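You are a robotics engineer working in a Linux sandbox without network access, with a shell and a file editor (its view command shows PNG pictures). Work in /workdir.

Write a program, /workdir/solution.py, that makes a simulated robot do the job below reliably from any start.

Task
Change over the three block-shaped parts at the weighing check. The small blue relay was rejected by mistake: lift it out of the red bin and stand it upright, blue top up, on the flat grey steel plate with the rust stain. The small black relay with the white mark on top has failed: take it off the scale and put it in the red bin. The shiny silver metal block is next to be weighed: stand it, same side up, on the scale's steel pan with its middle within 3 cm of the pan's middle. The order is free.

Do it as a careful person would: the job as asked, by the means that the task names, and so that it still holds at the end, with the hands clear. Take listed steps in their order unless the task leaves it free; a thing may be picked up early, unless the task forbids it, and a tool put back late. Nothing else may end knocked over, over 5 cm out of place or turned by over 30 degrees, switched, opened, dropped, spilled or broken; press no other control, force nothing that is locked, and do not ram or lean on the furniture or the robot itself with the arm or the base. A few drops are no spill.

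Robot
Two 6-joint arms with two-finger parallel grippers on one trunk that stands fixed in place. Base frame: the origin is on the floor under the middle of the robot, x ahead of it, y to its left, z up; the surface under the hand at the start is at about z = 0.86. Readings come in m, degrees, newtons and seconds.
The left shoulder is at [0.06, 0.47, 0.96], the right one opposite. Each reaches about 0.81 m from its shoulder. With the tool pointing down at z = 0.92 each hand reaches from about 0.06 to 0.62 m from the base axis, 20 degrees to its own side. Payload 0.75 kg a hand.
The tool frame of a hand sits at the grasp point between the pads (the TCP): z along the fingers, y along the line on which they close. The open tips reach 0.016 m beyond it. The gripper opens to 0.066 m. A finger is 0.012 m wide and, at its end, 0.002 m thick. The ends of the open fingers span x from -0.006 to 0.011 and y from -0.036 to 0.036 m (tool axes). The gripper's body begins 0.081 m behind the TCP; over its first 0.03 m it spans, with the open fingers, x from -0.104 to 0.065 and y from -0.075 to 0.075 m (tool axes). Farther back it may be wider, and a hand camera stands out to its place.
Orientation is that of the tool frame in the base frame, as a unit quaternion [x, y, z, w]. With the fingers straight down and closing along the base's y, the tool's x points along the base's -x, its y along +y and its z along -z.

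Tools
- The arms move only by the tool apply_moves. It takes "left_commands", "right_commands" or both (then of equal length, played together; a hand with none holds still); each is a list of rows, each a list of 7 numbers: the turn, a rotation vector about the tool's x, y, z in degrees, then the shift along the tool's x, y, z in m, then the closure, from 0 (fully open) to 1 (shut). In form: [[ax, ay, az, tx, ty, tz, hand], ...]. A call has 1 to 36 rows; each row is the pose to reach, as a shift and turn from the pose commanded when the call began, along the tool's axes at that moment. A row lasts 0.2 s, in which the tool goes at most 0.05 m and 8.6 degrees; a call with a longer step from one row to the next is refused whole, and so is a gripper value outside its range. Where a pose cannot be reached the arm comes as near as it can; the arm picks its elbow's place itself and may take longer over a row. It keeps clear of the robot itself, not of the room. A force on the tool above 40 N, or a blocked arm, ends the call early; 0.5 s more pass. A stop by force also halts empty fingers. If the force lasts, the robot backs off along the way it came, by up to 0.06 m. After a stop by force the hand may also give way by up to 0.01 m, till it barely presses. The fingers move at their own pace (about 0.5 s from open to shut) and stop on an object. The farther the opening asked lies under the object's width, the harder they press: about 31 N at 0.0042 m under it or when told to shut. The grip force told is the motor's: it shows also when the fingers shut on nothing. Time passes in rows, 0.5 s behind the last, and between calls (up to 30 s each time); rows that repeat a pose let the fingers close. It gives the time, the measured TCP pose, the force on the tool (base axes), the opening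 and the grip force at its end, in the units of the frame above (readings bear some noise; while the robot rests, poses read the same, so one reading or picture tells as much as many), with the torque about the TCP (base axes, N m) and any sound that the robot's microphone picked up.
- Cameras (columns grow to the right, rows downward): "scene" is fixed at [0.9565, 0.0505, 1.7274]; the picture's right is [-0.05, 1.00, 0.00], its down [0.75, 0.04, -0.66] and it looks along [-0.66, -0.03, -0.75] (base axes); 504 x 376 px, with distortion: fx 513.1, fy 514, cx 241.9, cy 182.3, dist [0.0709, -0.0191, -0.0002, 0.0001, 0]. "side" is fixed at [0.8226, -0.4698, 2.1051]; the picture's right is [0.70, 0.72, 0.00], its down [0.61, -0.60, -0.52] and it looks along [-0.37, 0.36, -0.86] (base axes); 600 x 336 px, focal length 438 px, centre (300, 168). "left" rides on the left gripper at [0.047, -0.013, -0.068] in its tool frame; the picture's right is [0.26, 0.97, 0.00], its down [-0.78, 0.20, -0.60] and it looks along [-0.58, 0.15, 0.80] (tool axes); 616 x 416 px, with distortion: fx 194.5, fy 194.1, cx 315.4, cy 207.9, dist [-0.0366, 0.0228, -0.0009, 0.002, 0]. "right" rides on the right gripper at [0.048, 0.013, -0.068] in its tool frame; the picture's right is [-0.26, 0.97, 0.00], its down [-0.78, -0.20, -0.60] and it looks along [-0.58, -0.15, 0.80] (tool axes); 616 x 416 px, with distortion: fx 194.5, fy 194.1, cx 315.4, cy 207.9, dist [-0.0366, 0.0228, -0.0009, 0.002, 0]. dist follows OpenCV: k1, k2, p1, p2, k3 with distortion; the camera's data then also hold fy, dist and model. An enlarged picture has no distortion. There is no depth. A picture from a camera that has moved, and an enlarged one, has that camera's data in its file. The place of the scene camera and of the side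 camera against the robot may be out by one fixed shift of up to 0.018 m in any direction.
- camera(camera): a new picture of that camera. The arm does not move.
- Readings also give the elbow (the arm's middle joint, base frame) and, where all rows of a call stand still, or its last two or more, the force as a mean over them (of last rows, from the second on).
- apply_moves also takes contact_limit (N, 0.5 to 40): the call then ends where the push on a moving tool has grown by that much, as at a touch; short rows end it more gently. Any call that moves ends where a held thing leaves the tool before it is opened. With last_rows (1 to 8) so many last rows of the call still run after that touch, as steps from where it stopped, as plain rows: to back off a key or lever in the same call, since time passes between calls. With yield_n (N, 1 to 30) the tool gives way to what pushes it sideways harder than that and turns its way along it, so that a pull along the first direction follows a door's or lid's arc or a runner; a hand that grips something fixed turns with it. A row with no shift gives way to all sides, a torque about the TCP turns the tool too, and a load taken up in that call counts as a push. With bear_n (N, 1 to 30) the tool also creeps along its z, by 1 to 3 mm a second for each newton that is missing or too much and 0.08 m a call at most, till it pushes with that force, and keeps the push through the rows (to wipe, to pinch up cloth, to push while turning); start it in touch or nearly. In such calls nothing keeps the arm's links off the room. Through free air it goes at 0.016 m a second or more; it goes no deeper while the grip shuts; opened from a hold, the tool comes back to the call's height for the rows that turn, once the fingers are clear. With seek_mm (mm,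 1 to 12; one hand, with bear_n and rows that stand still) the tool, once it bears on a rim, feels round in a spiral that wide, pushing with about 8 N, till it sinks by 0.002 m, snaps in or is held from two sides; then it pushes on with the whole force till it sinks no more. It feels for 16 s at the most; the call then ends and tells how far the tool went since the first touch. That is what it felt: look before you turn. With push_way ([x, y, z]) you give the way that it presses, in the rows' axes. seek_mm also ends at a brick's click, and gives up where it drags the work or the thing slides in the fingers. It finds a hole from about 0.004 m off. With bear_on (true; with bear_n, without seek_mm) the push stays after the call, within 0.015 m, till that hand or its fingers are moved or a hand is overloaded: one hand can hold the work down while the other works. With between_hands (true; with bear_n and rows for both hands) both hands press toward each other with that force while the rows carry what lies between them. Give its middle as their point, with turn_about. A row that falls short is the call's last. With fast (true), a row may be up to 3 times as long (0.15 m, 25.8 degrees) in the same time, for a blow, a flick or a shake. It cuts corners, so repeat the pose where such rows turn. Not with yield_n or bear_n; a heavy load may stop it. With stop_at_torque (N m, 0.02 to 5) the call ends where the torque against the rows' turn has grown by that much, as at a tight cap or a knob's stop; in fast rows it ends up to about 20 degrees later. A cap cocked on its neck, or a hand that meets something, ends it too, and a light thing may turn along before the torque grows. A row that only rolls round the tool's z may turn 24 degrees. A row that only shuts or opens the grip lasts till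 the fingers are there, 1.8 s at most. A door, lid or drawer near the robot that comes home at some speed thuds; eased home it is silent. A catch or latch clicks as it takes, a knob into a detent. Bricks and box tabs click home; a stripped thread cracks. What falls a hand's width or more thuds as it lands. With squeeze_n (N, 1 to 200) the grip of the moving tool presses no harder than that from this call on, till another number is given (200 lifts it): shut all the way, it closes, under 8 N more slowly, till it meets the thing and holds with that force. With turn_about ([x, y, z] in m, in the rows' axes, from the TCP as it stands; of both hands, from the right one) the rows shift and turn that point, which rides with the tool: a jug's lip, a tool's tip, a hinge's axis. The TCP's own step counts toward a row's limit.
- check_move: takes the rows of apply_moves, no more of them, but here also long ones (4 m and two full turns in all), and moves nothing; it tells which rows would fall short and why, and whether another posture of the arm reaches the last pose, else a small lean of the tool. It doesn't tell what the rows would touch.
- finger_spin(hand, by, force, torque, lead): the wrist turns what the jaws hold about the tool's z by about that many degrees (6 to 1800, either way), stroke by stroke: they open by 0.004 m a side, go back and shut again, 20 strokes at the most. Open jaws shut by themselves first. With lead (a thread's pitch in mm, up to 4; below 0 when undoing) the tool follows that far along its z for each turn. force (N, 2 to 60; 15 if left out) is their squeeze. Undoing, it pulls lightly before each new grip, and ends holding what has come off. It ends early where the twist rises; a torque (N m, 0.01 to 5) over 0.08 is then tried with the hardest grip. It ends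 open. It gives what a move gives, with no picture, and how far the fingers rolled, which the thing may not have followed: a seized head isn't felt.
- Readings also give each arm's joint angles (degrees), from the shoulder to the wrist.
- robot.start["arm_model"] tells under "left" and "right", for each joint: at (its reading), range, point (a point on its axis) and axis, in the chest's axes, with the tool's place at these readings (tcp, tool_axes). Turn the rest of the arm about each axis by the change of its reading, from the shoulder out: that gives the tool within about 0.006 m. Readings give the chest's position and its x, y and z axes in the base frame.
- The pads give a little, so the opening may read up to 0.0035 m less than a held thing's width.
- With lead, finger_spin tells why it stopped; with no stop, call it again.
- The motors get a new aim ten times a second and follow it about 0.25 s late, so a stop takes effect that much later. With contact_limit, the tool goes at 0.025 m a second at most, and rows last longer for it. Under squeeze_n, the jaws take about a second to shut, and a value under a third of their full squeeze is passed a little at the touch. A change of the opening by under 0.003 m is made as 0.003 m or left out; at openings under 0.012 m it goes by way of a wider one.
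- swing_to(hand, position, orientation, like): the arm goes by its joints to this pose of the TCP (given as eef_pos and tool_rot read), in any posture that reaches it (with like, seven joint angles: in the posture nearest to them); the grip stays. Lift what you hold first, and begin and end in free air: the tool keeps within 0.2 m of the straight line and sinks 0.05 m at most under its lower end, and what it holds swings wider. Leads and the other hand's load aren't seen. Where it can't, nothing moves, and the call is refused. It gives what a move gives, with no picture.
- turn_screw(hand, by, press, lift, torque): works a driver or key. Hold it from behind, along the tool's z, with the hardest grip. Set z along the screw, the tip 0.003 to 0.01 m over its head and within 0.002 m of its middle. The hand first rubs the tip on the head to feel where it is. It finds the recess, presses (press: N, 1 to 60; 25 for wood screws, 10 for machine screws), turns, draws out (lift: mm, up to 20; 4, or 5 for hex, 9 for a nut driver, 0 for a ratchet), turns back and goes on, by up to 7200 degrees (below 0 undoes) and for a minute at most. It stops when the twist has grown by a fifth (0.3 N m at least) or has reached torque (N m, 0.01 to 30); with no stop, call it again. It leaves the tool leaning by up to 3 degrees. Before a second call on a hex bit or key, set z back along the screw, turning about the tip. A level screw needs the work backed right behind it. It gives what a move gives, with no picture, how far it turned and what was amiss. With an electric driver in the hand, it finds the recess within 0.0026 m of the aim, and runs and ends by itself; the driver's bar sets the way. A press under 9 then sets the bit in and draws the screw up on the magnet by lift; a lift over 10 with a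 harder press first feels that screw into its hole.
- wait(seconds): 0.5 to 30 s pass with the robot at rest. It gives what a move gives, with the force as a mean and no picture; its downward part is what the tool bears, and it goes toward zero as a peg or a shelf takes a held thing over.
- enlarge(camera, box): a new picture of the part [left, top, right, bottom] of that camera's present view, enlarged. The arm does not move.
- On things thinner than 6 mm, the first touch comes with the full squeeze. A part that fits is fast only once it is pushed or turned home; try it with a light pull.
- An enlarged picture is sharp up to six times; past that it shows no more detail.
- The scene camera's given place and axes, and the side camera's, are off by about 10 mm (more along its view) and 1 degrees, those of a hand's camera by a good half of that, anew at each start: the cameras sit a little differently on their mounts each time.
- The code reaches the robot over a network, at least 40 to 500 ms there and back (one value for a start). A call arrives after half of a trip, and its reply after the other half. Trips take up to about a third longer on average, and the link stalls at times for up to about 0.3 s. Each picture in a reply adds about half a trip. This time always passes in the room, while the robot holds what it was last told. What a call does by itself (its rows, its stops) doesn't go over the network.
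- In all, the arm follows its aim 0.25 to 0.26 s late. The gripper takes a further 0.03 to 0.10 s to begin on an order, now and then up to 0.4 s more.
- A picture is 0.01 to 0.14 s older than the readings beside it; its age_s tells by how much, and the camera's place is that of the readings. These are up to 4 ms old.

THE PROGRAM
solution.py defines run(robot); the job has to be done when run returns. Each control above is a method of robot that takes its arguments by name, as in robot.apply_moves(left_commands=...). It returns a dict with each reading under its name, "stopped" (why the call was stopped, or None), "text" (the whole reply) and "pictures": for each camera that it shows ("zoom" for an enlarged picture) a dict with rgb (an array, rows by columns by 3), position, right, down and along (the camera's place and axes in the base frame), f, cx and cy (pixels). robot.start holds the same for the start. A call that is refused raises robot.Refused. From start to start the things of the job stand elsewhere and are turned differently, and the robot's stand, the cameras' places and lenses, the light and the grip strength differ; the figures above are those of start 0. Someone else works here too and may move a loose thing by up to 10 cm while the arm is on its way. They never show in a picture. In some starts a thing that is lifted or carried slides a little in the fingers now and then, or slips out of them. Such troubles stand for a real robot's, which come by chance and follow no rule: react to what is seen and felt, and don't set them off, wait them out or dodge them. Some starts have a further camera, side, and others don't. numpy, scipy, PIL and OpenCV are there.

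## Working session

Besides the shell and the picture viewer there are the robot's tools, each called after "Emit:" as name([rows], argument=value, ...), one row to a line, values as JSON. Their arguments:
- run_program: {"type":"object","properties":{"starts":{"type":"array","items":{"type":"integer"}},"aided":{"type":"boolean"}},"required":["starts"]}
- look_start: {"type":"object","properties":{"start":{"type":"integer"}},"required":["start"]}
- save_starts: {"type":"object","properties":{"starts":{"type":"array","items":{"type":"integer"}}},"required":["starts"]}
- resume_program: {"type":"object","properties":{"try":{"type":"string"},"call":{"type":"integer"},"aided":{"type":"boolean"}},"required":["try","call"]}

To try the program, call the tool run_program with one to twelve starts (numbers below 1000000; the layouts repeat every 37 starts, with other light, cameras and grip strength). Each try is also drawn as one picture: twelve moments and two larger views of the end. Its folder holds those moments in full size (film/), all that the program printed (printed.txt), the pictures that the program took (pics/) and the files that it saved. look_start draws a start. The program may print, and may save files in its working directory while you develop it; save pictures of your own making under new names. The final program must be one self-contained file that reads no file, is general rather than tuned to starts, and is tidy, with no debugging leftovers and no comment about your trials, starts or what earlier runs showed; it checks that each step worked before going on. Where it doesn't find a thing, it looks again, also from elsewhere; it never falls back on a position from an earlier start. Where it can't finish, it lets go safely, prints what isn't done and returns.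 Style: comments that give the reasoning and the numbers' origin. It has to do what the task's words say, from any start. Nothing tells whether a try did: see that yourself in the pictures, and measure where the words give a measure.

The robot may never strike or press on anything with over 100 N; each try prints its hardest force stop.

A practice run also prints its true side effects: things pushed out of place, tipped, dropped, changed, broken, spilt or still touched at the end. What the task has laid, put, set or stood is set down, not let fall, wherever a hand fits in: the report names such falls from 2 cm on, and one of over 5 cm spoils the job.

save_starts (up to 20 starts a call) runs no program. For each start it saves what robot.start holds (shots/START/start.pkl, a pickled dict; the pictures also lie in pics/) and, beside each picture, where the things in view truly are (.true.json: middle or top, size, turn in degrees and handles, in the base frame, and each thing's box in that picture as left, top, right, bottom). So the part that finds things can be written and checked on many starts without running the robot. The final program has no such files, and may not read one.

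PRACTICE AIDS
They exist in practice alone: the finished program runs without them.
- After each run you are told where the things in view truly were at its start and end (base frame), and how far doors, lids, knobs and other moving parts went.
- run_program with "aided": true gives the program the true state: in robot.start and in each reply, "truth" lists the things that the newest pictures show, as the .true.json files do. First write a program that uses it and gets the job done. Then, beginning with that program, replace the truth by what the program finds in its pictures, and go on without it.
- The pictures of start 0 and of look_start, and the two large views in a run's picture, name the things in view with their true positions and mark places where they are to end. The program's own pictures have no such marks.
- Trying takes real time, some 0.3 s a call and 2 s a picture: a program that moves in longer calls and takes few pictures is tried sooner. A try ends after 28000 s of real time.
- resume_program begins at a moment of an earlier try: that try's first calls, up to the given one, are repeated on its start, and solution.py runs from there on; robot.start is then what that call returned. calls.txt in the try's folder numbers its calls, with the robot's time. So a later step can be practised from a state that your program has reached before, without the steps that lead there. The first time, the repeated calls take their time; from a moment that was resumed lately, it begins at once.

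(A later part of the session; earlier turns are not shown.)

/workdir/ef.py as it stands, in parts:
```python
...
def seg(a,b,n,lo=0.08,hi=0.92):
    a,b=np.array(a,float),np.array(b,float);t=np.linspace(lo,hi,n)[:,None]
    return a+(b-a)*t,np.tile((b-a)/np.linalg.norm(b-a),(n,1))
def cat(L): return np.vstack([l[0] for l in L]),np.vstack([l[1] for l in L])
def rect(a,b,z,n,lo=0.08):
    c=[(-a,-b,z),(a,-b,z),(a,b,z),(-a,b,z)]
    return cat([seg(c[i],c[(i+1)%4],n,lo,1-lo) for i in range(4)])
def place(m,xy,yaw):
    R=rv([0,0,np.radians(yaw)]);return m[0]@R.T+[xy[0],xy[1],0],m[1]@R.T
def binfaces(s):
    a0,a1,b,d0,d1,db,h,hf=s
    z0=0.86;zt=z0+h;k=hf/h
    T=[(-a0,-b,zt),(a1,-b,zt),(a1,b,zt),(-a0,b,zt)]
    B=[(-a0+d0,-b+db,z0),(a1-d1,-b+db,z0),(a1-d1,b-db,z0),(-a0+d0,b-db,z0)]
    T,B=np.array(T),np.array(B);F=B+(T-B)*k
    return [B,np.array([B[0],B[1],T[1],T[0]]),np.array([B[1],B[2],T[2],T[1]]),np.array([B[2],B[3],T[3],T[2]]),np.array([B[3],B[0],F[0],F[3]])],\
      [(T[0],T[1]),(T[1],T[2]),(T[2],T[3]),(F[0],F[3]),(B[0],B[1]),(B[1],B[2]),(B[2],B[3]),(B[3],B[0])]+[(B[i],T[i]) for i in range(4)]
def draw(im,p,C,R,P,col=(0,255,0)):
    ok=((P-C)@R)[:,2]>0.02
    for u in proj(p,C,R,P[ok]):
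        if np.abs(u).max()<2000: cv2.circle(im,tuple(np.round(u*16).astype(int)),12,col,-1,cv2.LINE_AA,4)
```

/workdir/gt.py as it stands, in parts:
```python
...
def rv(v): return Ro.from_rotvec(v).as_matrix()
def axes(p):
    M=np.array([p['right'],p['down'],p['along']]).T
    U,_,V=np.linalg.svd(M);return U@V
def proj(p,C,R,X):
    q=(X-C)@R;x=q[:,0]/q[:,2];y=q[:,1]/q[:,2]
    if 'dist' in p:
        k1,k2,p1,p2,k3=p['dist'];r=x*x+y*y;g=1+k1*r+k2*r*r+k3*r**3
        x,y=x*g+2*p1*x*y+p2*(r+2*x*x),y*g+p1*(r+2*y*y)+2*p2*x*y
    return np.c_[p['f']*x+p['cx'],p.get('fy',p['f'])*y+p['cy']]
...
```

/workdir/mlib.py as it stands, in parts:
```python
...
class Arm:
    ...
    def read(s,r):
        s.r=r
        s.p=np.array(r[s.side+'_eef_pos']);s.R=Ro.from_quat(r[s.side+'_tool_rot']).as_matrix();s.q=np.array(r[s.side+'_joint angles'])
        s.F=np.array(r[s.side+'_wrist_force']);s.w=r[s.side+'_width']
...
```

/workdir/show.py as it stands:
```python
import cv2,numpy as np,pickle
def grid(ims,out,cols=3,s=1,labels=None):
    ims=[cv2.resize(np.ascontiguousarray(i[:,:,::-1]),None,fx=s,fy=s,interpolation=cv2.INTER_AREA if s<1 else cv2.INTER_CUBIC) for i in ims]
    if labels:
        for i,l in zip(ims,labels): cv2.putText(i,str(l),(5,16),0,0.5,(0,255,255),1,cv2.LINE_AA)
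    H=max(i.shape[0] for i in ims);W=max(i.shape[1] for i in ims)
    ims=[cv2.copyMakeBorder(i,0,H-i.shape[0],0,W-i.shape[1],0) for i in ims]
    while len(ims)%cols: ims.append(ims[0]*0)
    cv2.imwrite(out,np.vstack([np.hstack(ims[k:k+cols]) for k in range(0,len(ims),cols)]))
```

```bash
cd /workdir; cat >> ef.py <<'E'
def redness(rgb):
    f=rgb.astype(np.float32);r,g,b=f[...,0],f[...,1],f[...,2]
    return np.clip((r-np.maximum(g,b))/(r+12)/0.35,0,1)
def samp(im,uv):
    return cv2.remap(im,uv[...,0].astype(np.float32),uv[...,1].astype(np.float32),cv2.INTER_LINEAR,borderMode=cv2.BORDER_REPLICATE)
def silhouette(p,C,R,faces,edges,n=14):
    H,W=p['rgb'].shape[:2]
    P,T=cat([seg(a,b,n) for a,b in edges])
    side=np.cross(T,P-C);side/=np.linalg.norm(side,axis=1)[:,None]
    def inside(Q):
        D=Q-C;hit=np.zeros(len(Q),bool)
        for f in faces:
            nn=np.cross(f[1]-f[0],f[2]-f[0]);t=((f[0]-C)@nn)/(D@nn);X=C+D*t[:,None]
            s=np.array([np.cross(f[(i+1)%4]-f[i],X-f[i])@nn for i in range(4)])
            hit|=(s>0).all(0)&(t>0)
        return hit
    a=inside(P+side*0.0005);b=inside(P-side*0.0005);a2=inside(P+side*0.006);b2=inside(P-side*0.006)
    ok=(a!=b)&(a==a2)&(b==b2)
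    return ok,np.where(a,1,-1)[:,None]*side,P   # side points inward
def profiles(p,C,R,P,Nrm,im,reach,signed,mask):
    H,W=p['rgb'].shape[:2]
    q=(P-C)@R;u=proj(p,C,R,P)
    Tn=np.cross(Nrm,P-C);Tn/=np.linalg.norm(Tn,axis=1)[:,None]
    t=proj(p,C,R,P+Tn*1e-4)-u;t/=np.linalg.norm(t,axis=1)[:,None]
    n=np.c_[-t[:,1],t[:,0]];n*=np.sign(((proj(p,C,R,P+Nrm*1e-4)-u)*n).sum(1))[:,None]
    ok=(q[:,2]>0.03)&(np.hypot(q[:,0],q[:,1])<2.0*q[:,2])&(u>3).all(1)&(u<[W-4,H-4]).all(1)
    s=np.arange(-reach-1,reach+2)
    pr=0
    for k in (-2,0,2): pr=pr+samp(im,u[:,None]+s[None,:,None]*n[:,None]+k*t[:,None])/3
    g=(pr[:,2:]-pr[:,:-2])
    if g.ndim==3: g=np.linalg.norm(g,axis=2)
    elif not signed: g=np.abs(g)
    g=np.maximum(g,0)
    if mask is not None: g=g*(samp(mask,u[:,None]+s[None,1:-1,None]*n[:,None])<0.01)
    g[~ok]=0
    return u,n,g
def jac(p,C,R,P,n,piv):
    u=proj(p,C,R,P);J=[]
    for k in range(6):
        v=np.zeros(6);v[k]=1e-5;Q=rv(v[3:])
        J.append(((proj(p,piv+Q@(C-piv)+v[:3],Q@R,P)-u)*n).sum(1)/1e-5)
    return np.array(J).T
from scipy.ndimage import gaussian_filter1d
BS=[0.1175,0.1175,0.075,0,0,0,0.125,0.065]
def model(T,p,C,R,bs=BS):
    out=[]
    b=T['red reject bin']['centre'];faces,edges=binfaces(bs);o=np.array([b[0],b[1],0])
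    ok,N,P=silhouette(p,C,R,[f+o for f in faces],[(a+o,b_+o) for a,b_ in edges])
    out.append(('red',P[ok],N[ok],ok))
    def flat(m):
        P,Tn=m;N=np.cross(Tn,P-C);return P,N/np.linalg.norm(N,axis=1)[:,None]
    t=T['parts scale pan'];out.append(('any',*flat(place(rect(0.134,0.139,0.91,16),t['top'],0)),None))
    t=T['bare steel backing plate'];out.append(('any',*flat(place(rect(0.0845,0.0445,0.8695,7,0.12),t['centre'],t['yaw'])),None))
    return out
def register(T,p,mask,bs=BS,verbose=False):
    C=np.array(p['position']);R=axes(p);C0=C.copy();R0=R.copy()
    ims={'red':redness(p['rgb']),'any':cv2.GaussianBlur(np.log(p['rgb'].astype(np.float32)+25),(0,0),0.6)*1.6}
    rng=np.random.default_rng(0);sig=np.r_[[0.012]*3,[0.06]*3]
    x=np.zeros(6)
    for reach in (40,10,4,2,2):
        M=model(T,p,C,R,bs);G=[];J=[];D=[]
        for kind,P,N,_ in M:
            if len(P)==0: D.append(None);continue
            u,n,g=profiles(p,C,R,P,N,ims[kind],reach,kind=='red',mask)
            g=g/(g+0.3)*(1.5 if kind=='red' else 1)
            G.append(g);J.append(jac(p,C,R,P,n,C));D.append((u,n,g))
        G=np.vstack(G);J=np.vstack(J);keep=G.max(1)>0;G=G[keep];J=J[keep]
        if reach>=10:
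            mu=np.zeros(6);cov=np.diag(sig**2)*(1 if reach>10 else 0.05)
            for bl in (4,3,2.5,2,1.5,1,1,1) if reach>10 else (1.5,1,1,0.7):
                Gb=gaussian_filter1d(G,bl,axis=1);Gb-=Gb.mean(1,keepdims=True);Gb=np.pad(Gb,((0,0),(1,1)))
                S=rng.multivariate_normal(mu,cov,3000)
                idx=np.clip(np.round(S@J.T+reach+1).astype(int),0,2*reach+2)
                sc=Gb[np.arange(len(G)),idx].sum(1)*np.sqrt(bl)-0.5*(((S+x)/sig)**2).sum(1)
                e=S[np.argsort(-sc)[:40]];mu=e.mean(0);cov=np.cov(e.T)*1.3
            d=mu
        else:
            s=np.arange(-reach,reach+1);w=G**4;m=(w*s).sum(1)/(w.sum(1)+1e-12);W=G.max(1)**2
            d=np.zeros(6)
            for _ in range(5):
                ww=W/(1+((J@d-m)/0.7)**2)
                A=J.T@(J*ww[:,None])+np.diag(1/sig**2);d=np.linalg.solve(A,J.T@(ww*m)-x/sig**2)
            rms=np.sqrt((ww*(J@d-m)**2).sum()/ww.sum());sd=np.sqrt(np.diag(np.linalg.inv(A)))
        x=x+d;C=C+d[:3];R=rv(d[3:])@R
    return C,R,rms,sd,ww.sum()
def fmask(log,side):
    ims=[l['pic']['rgb'].max(2) for l in log if l['side']==side and 'dist' in l['pic']]
    m=(np.percentile(ims,85,axis=0)<85).astype(np.uint8)
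    return cv2.dilate(cv2.morphologyEx(m,cv2.MORPH_OPEN,np.ones((3,3))),np.ones((7,7))).astype(np.float32)
E
cat > t1.py <<'E'
from ef import *
from show import *
import sys
res={}
for st in [0,1,2,4,9,17]:
    T,log,S=pickle.load(open(f'runs/004_start{st}/log.pkl','rb'))
    masks={s:fmask(log,s) for s in ('left','right')};ims=[];res[st]=[]
    for i,l in enumerate(log):
        p=l['pic']
        if 'dist' not in p: continue
        C,R,rms,sd,n=register(T,p,masks[l['side']])
        dr=Ro.from_matrix(R@axes(p).T).as_rotvec(degrees=True)
        res[st].append(dict(i=i,C=C,R=R,rms=rms,sd=sd,n=n))
        if st in (0,1): print(st,i,l['side'][0],np.round((C-p['position'])*1000,1),np.round(dr,1),'rms %.2f n %.0f'%(rms,n),np.round(sd[:3].max()*1000,1),np.round(l['F']))
        im=p['rgb'].copy()
        for k,P,N,_ in model(T,p,C,R): draw(im,p,C,R,P)
        ims.append(im)
    if st==0: grid([ims[k] for k in (0,2,5,6,10,13,15,17,21)],'v/a.png',3)
pickle.dump(res,open('reg.pkl','wb'))
E
python3 t1.py
```

```text
0 0 l [  7.9 -12.   17.3] [0.2 2.8 3.6] rms 0.62 n 57 2.0 [-7. 10. -6.]
0 2 l [-4.2 -0.5 -0. ] [-0.4  0.1  2. ] rms 0.45 n 60 1.0 [ 12. -15.   5.]
0 3 l [-2.4  0.3  0.4] [-0.6  0.3  2.2] rms 0.47 n 57 0.7 [ 8. -9.  5.]
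0 4 l [-4.  -0.4  0.1] [-0.4  0.2  2. ] rms 0.46 n 59 1.0 [-1. -0. -9.]
0 5 l [-4.8  1.8  2.7] [-0.7  0.8  1.6] rms 0.61 n 54 1.0 [ 3. -4. -3.]
0 6 l [-0.3 -8.3 22.8] [1.  3.9 4.1] rms 0.63 n 48 1.8 [ 1.  0. -4.]
0 7 l [-2.7 -5.5  8. ] [0.8 1.5 3.1] rms 0.65 n 64 1.0 [-12.   7. -10.]
0 8 l [-5.2 -8.1  6.6] [0.3 1.4 3.2] rms 0.40 n 63 2.0 [14. -9.  6.]
0 9 l [ 2.   7.4 12.7] [-2.6  2.6  0.5] rms 0.46 n 59 0.8 [-11.  15.  -9.]
0 10 l [2.9 5.2 5.4] [-3.3  1.2  1.7] rms 0.63 n 31 0.7 [-18.  14. -10.]
0 11 l [4.1 4.4 7.5] [-2.8  1.8  1.6] rms 0.46 n 33 0.4 [ 3. -2.  7.]
0 12 l [2.8 5.8 8.6] [-2.8  1.9  1.9] rms 0.41 n 70 0.7 [-1.  2. -9.]
0 13 l [-1.9 -5.3  2. ] [-0.3  0.6  2.9] rms 0.50 n 45 2.1 [11. -9.  7.]
0 14 l [10.6 -9.6 12.3] [-0.2  4.1  2.5] rms 0.52 n 44 2.3 [-9. 18. -6.]
0 15 l [ 1.4  7.1 10.6] [-2.   1.7  1.2] rms 0.55 n 50 1.1 [  9. -14.   6.]
0 16 r [  3.4 -25.4  -0.7] [2.1 1.3 4.6] rms 0.56 n 32 3.2 [-12. -15. -15.]
0 18 r [7.1 1.9 2.9] [-1.7  2.3  3.4] rms 0.51 n 24 5.0 [14. 16.  9.]
0 19 r [ 5.  -6.4  5. ] [0.  1.8 2.5] rms 0.24 n 28 2.2 [12. 13.  5.]
0 20 r [7.3 2.  3.3] [-1.7  2.3  3.4] rms 0.51 n 24 5.0 [-4. -2. -8.]
0 21 r [  8.  -13.1   0.7] [0.9 0.8 3.1] rms 0.44 n 51 1.8 [-13. -14. -11.]
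0 22 r [ 5.6 -8.5 -0.9] [ 1.1 -0.2  3. ] rms 0.50 n 61 1.1 [-19. -14. -11.]
0 23 r [  1.5 -15.3   8.6] [-0.4  0.9  2.6] rms 0.41 n 60 1.7 [15. 18.  8.]
0 24 r [  1.8 -17.9  14.4] [-0.8  1.5  3. ] rms 0.47 n 63 1.7 [ -8. -21. -10.]
0 25 r [ 1.  -2.4 -8.1] [-2.9  0.9  2.9] rms 0.43 n 41 2.3 [-12. -19. -10.]
0 26 r [ 5.8 -4.   0.7] [0.3 1.3 2.8] rms 0.19 n 34 2.4 [13. 10.  3.]
0 27 r [  9.1 -15.9  12.1] [0.8 3.5 4.2] rms 0.48 n 32 2.8 [ -9. -17. -12.]
1 0 l [10.5 -1.8 12.1] [3.2 2.5 0.7] rms 0.66 n 51 2.6 [-14.  20. -17.]
1 2 l [ 2.   9.1 -1.3] [ 2.9  0.4 -1.6] rms 0.49 n 50 1.3 [ 12. -18.   7.]
1 3 l [ 3.5 10.1  0. ] [ 2.7  0.8 -1.7] rms 0.52 n 45 0.9 [  8. -14.   4.]
1 4 l [ 2.2  9.1 -1. ] [ 2.9  0.5 -1.6] rms 0.50 n 50 1.4 [-2.  3. -8.]
1 5 l [ 3.4 10.3  2.3] [ 2.5  0.5 -2. ] rms 0.59 n 54 0.9 [-3.  4. -8.]
1 6 l [ 7.3 -3.4 21.9] [4.2 3.2 0.7] rms 0.61 n 49 1.4 [ 2. -5. -1.]
1 7 l [8.7 1.  7.7] [ 2.9  2.5 -0.7] rms 0.60 n 61 1.1 [-1.  0. -3.]
1 8 l [-2.7 -1.2  1.5] [3.9 0.7 0.1] rms 0.40 n 53 2.4 [14. -9.  5.]
1 9 l [3.9 9.5 5.2] [ 1.5  1.6 -0.7] rms 0.58 n 45 0.6 [-12.  17. -10.]
1 10 l [5.4 5.8 2.7] [ 2.5  1.6 -0.9] rms 0.29 n 38 0.7 [-19.  19. -11.]
1 11 l [6.8 3.8 3.4] [ 3.   2.  -0.9] rms 0.43 n 30 0.7 [ 4. -6.  7.]
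1 12 l [7.4 8.6 6.9] [ 1.4  2.4 -1.3] rms 0.49 n 60 0.9 [-3.  3. -9.]
1 13 l [2.2 0.4 5.7] [ 3.5  1.6 -0.4] rms 0.41 n 48 2.1 [  9. -11.   5.]
1 14 l [18.7 -1.6 11. ] [ 3.8  2.7 -0.1] rms 0.57 n 43 2.3 [-8. 20. -8.]
1 15 l [ 7.7 13.9 12.5] [ 2.1  2.8 -2.3] rms 0.56 n 45 1.3 [  9. -13.   5.]
1 16 r [  7.8  -5.8 -12.5] [3.2 0.9 1.3] rms 0.49 n 32 3.1 [ -8.  -9. -10.]
1 18 r [  4.7   3.7 -12.9] [1.7 0.6 0.5] rms 0.57 n 24 4.3 [12. 12.  8.]
1 19 r [  2.8  -2.4 -11.7] [ 3.   0.1 -0.4] rms 0.28 n 29 1.1 [7. 8. 6.]
1 20 r [  4.8  10.4 -13.6] [0.5 0.6 0.1] rms 0.55 n 24 4.5 [-1. -0. -9.]
1 21 r [  4.4  -4.1 -15.3] [3.1 0.3 0.1] rms 0.46 n 45 1.3 [-12.  -9.  -9.]
1 22 r [  2.7  -5.6 -16.1] [3.  0.1 0.1] rms 0.61 n 55 1.6 [-16. -10. -10.]
1 23 r [ 1.6 -4.6 -4.6] [2.8 1.3 0.2] rms 0.43 n 57 1.8 [13. 14.  6.]
1 24 r [-1.2 -4.6  3.8] [2.3 2.5 0.3] rms 0.50 n 64 1.9 [ -8. -16.  -8.]
1 25 r [  2.3 -16.6  -4.1] [4.3 1.5 1.9] rms 0.50 n 42 1.6 [ -8. -12.  -7.]
1 26 r [  1.6  -0.9 -18.5] [ 3.3 -0.8 -0.3] rms 0.22 n 40 0.9 [12.  7.  4.]
1 27 r [ 6.1 -7.4 -5.7] [3.2 1.5 1.2] rms 0.46 n 30 2.8 [-10. -13. -12.]
```

View /workdir/v/a.png

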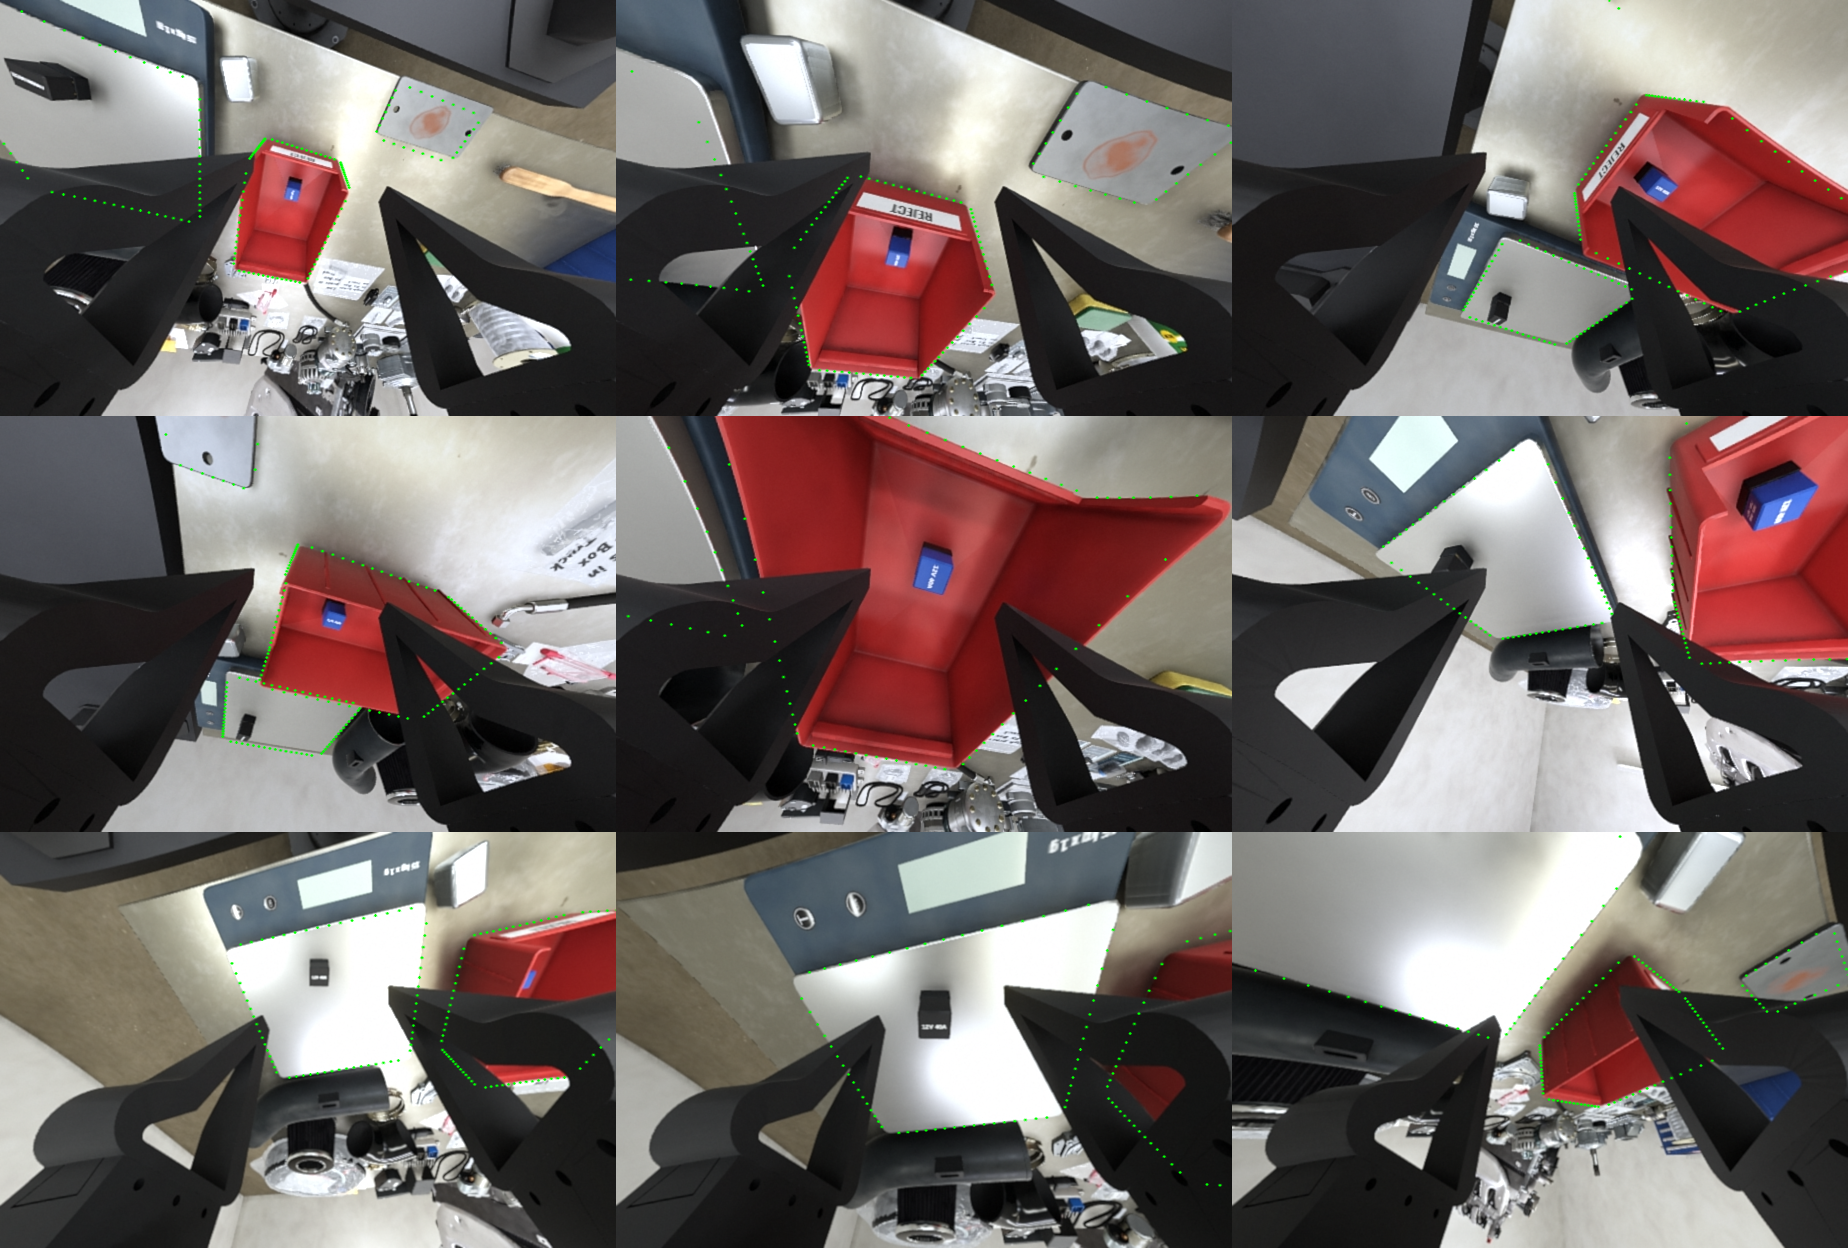

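```bash
cd /workdir; cat > t2.py <<'E'
from ef import *
from show import *
data=[]
for st in [0,1,2,4,9,17]:
    T,log,S=pickle.load(open(f'runs/004_start{st}/log.pkl','rb'))
    masks={s:fmask(log,s) for s in ('left','right')}
    for i,l in enumerate(log):
        if 'dist' in l['pic'] and (l['side']=='left' or i>20) and st in (0,2,9): data.append((T,l['pic'],masks[l['side']]))
    for c in ('scene','side'): data.append((T,S['pictures'][c],None))
bs=np.array([0.1175,0.1175,0.073,0.004,0.004,0.004,0.125,0.065])
for rnd in range(3):
    poses=[register(T,p,m,bs)[:2] for T,p,m in data]
    for it in range(6):
        A=np.eye(8)*1e2;b=np.zeros(8);sto=[];tot=0;sw=0
        for (T,p,mask),(C,R) in zip(data,poses):
            ims={'red':redness(p['rgb']),'any':cv2.GaussianBlur(np.log(p['rgb'].astype(np.float32)+25),(0,0),0.6)*1.6}
            reach=5 if it<3 else 3
            Js=[];Jc=[];ms=[];Ws=[]
            for kind,P,N,ok in model(T,p,C,R,bs):
                if len(P)==0: continue
                u,n,g=profiles(p,C,R,P,N,ims[kind],reach,kind=='red',mask);g=g/(g+0.3)*(1.5 if kind=='red' else 1)
                J=np.zeros((len(P),8))
                if kind=='red':
                    o=np.r_[T['red reject bin']['centre'][:2],0]
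                    for k in range(8):
                        s=bs.copy();s[k]+=1e-5;P2=cat([seg(a+o,b_+o,14) for a,b_ in binfaces(s)[1]])[0][ok]
                        J[:,k]=((proj(p,C,R,P2)-u)*n).sum(1)/1e-5
                w=g**6;s=np.arange(-reach,reach+1);k=g.max(1)>0.2
                Js.append(J[k]);Jc.append(jac(p,C,R,P,n,C)[k]);ms.append(((w*s).sum(1)/(w.sum(1)+1e-12))[k]);Ws.append(g.max(1)[k]**2)
            Js,Jc,m,W=np.vstack(Js),np.vstack(Jc),np.hstack(ms),np.hstack(Ws);W=W/(1+(m/(2 if it<3 else 0.7))**2)
            tot+=(W*m*m).sum();sw+=W.sum()
            Acc=np.linalg.inv(Jc.T@(Jc*W[:,None])+np.eye(6)*1e3);Acs=Jc.T@(Js*W[:,None]);bc=Jc.T@(W*m)
            A+=Js.T@(Js*W[:,None])-Acs.T@Acc@Acs;b+=Js.T@(W*m)-Acs.T@Acc@bc;sto.append((Acc,Acs,bc))
        d=np.linalg.solve(A,b);bs=bs+d
        for k,(Acc,Acs,bc) in enumerate(sto):
            x=Acc@(bc-Acs@d);C,R=poses[k];poses[k]=(C+x[:3],rv(x[3:])@R)
    print(rnd,bs,np.sqrt(tot/sw),sw)
ims=[]
for (T,p,mask),(C,R) in zip(data,poses):
    im=p['rgb'].copy()
    for k,P,N,_ in model(T,p,C,R,bs): draw(im,p,C,R,P)
    ims.append(im)
grid([ims[k][:330,100:500] for k in (0,2,6,13,17,21)],'v/a.png',3,1.6)
E
time python3 t2.py
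```

```text
0 [0.1158 0.113  0.0739 0.0023 0.0016 0.004  0.1281 0.0723] 0.5204544478835861 4424.357506663581
1 [0.1151 0.1134 0.0742 0.0016 0.0028 0.0042 0.1282 0.075 ] 0.5140864651874075 4464.074884422173
2 [0.1148 0.1136 0.0743 0.0016 0.003  0.0042 0.1282 0.0754] 0.5142254050428775 4464.311156164778
real	0m30.788s
user	0m45.451s
sys	0m0.800s
```

View /workdir/v/a.png

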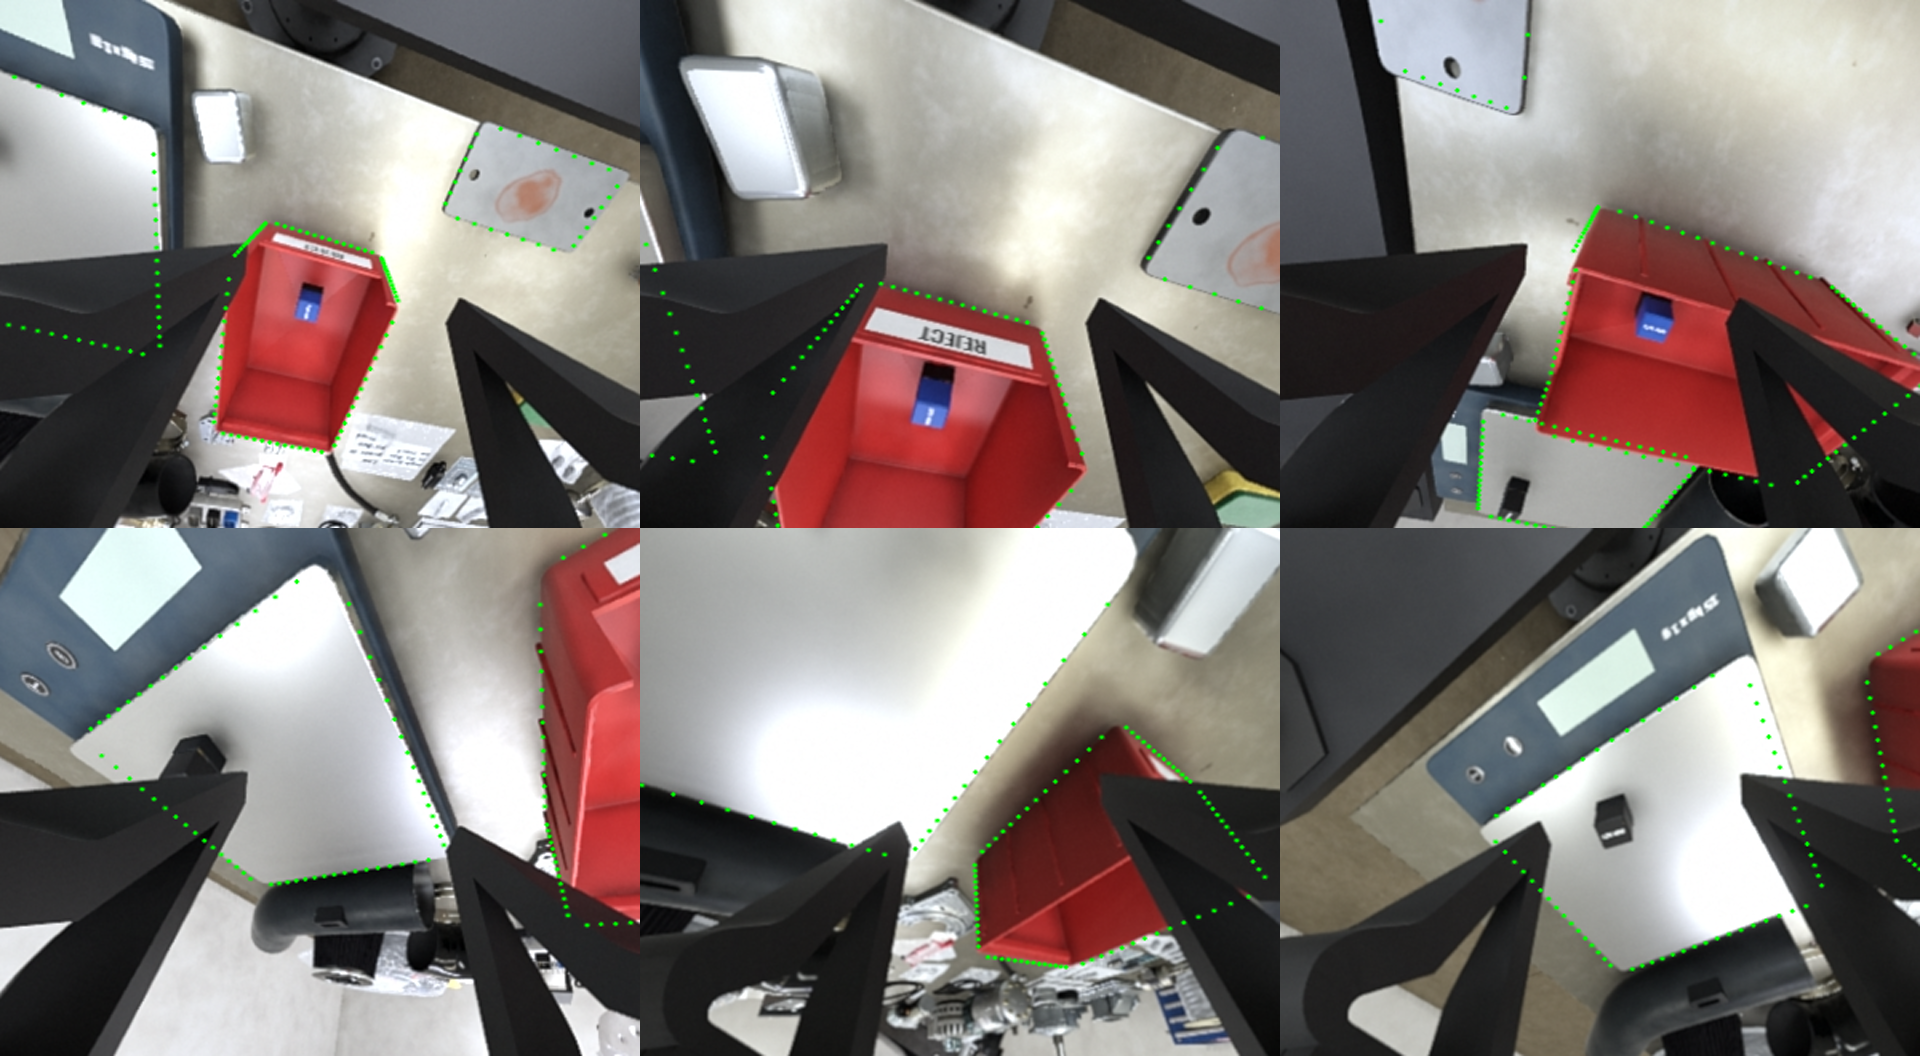

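```bash
cd /workdir; cat >> ef.py <<'E'
def model(T,p,C,R,bs=BS):
    out=[]
    b=T['red reject bin']['centre'];faces,edges=binfaces(bs[:8]);o=np.array([b[0],b[1],0])
    ok,N,P=silhouette(p,C,R,[f+o for f in faces],[(a+o,b_+o) for a,b_ in edges])
    def flat(m):
        P,Tn=m;N=np.cross(Tn,P-C);return P,N/np.linalg.norm(N,axis=1)[:,None]
    out.append(('red',P,N,ok))
    t=T['parts scale pan'];P,N=flat(place(rect(bs[8],bs[9],bs[10],16),np.array(t['top'][:2])+[bs[11],0],0));out.append(('any',P,N,np.ones(len(P),bool)))
    t=T['bare steel backing plate'];P,N=flat(place(rect(bs[12],bs[13],0.8695,7,0.12),t['centre'],t['yaw']));out.append(('any',P,N,np.ones(len(P),bool)))
    return out
_m=model
def model(T,p,C,R,bs=BS): return [(k,P[ok],N[ok],ok) for k,P,N,ok in _m(T,p,C,R,bs)]
def rawmodel(T,p,C,R,bs): return _m(T,p,C,R,bs)
E
python3 - <<'E'
s=open('/workdir/t2.py').read()
s=s.replace("bs=np.array([0.1175,0.1175,0.073,0.004,0.004,0.004,0.125,0.065])","bs=np.array([0.1165,0.1165,0.074,0.003,0.003,0.004,0.125,0.072,0.139,0.144,0.9095,0,0.0845,0.0445]);NS=len(bs)")
s=s.replace("A=np.eye(8)*1e2;b=np.zeros(8)","A=np.eye(NS)*1e2;A[10,10]=1e10;b=np.zeros(NS)")
s=s.replace("for kind,P,N,ok in model(T,p,C,R,bs):","PM=[rawmodel(T,p,C,R,bs+1e-5*np.eye(NS)[k]) for k in range(NS)]\n            for mi,(kind,P,N,ok) in enumerate(model(T,p,C,R,bs)):")
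a=s.index("                J=np.zeros((len(P),8))");b=s.index("                w=g**6")
s=s[:a]+"                J=np.array([((proj(p,C,R,PM[k][mi][1][ok])-u)*n).sum(1)/1e-5 for k in range(NS)]).T\n"+s[b:]
open('/workdir/t2.py','w').write(s)
E
time python3 t2.py
```

```text
0 [0.1168 0.1158 0.0744 0.0031 0.0022 0.0044 0.1283 0.072  0.1401 0.1453 0.9095 0.0007 0.0857 0.0453] 0.3808125934230113 5407.245116360631
1 [0.1169 0.1156 0.0743 0.0031 0.0021 0.0044 0.1284 0.0721 0.1401 0.1453 0.9095 0.0006 0.0857 0.0453] 0.376877291062727 5410.3004274746845
2 [0.1169 0.1156 0.0743 0.0031 0.0021 0.0044 0.1284 0.0721 0.1401 0.1454 0.9095 0.0006 0.0857 0.0453] 0.3766924537235254 5411.288149068856
real	1m24.555s
user	1m39.074s
sys	0m0.730s
```

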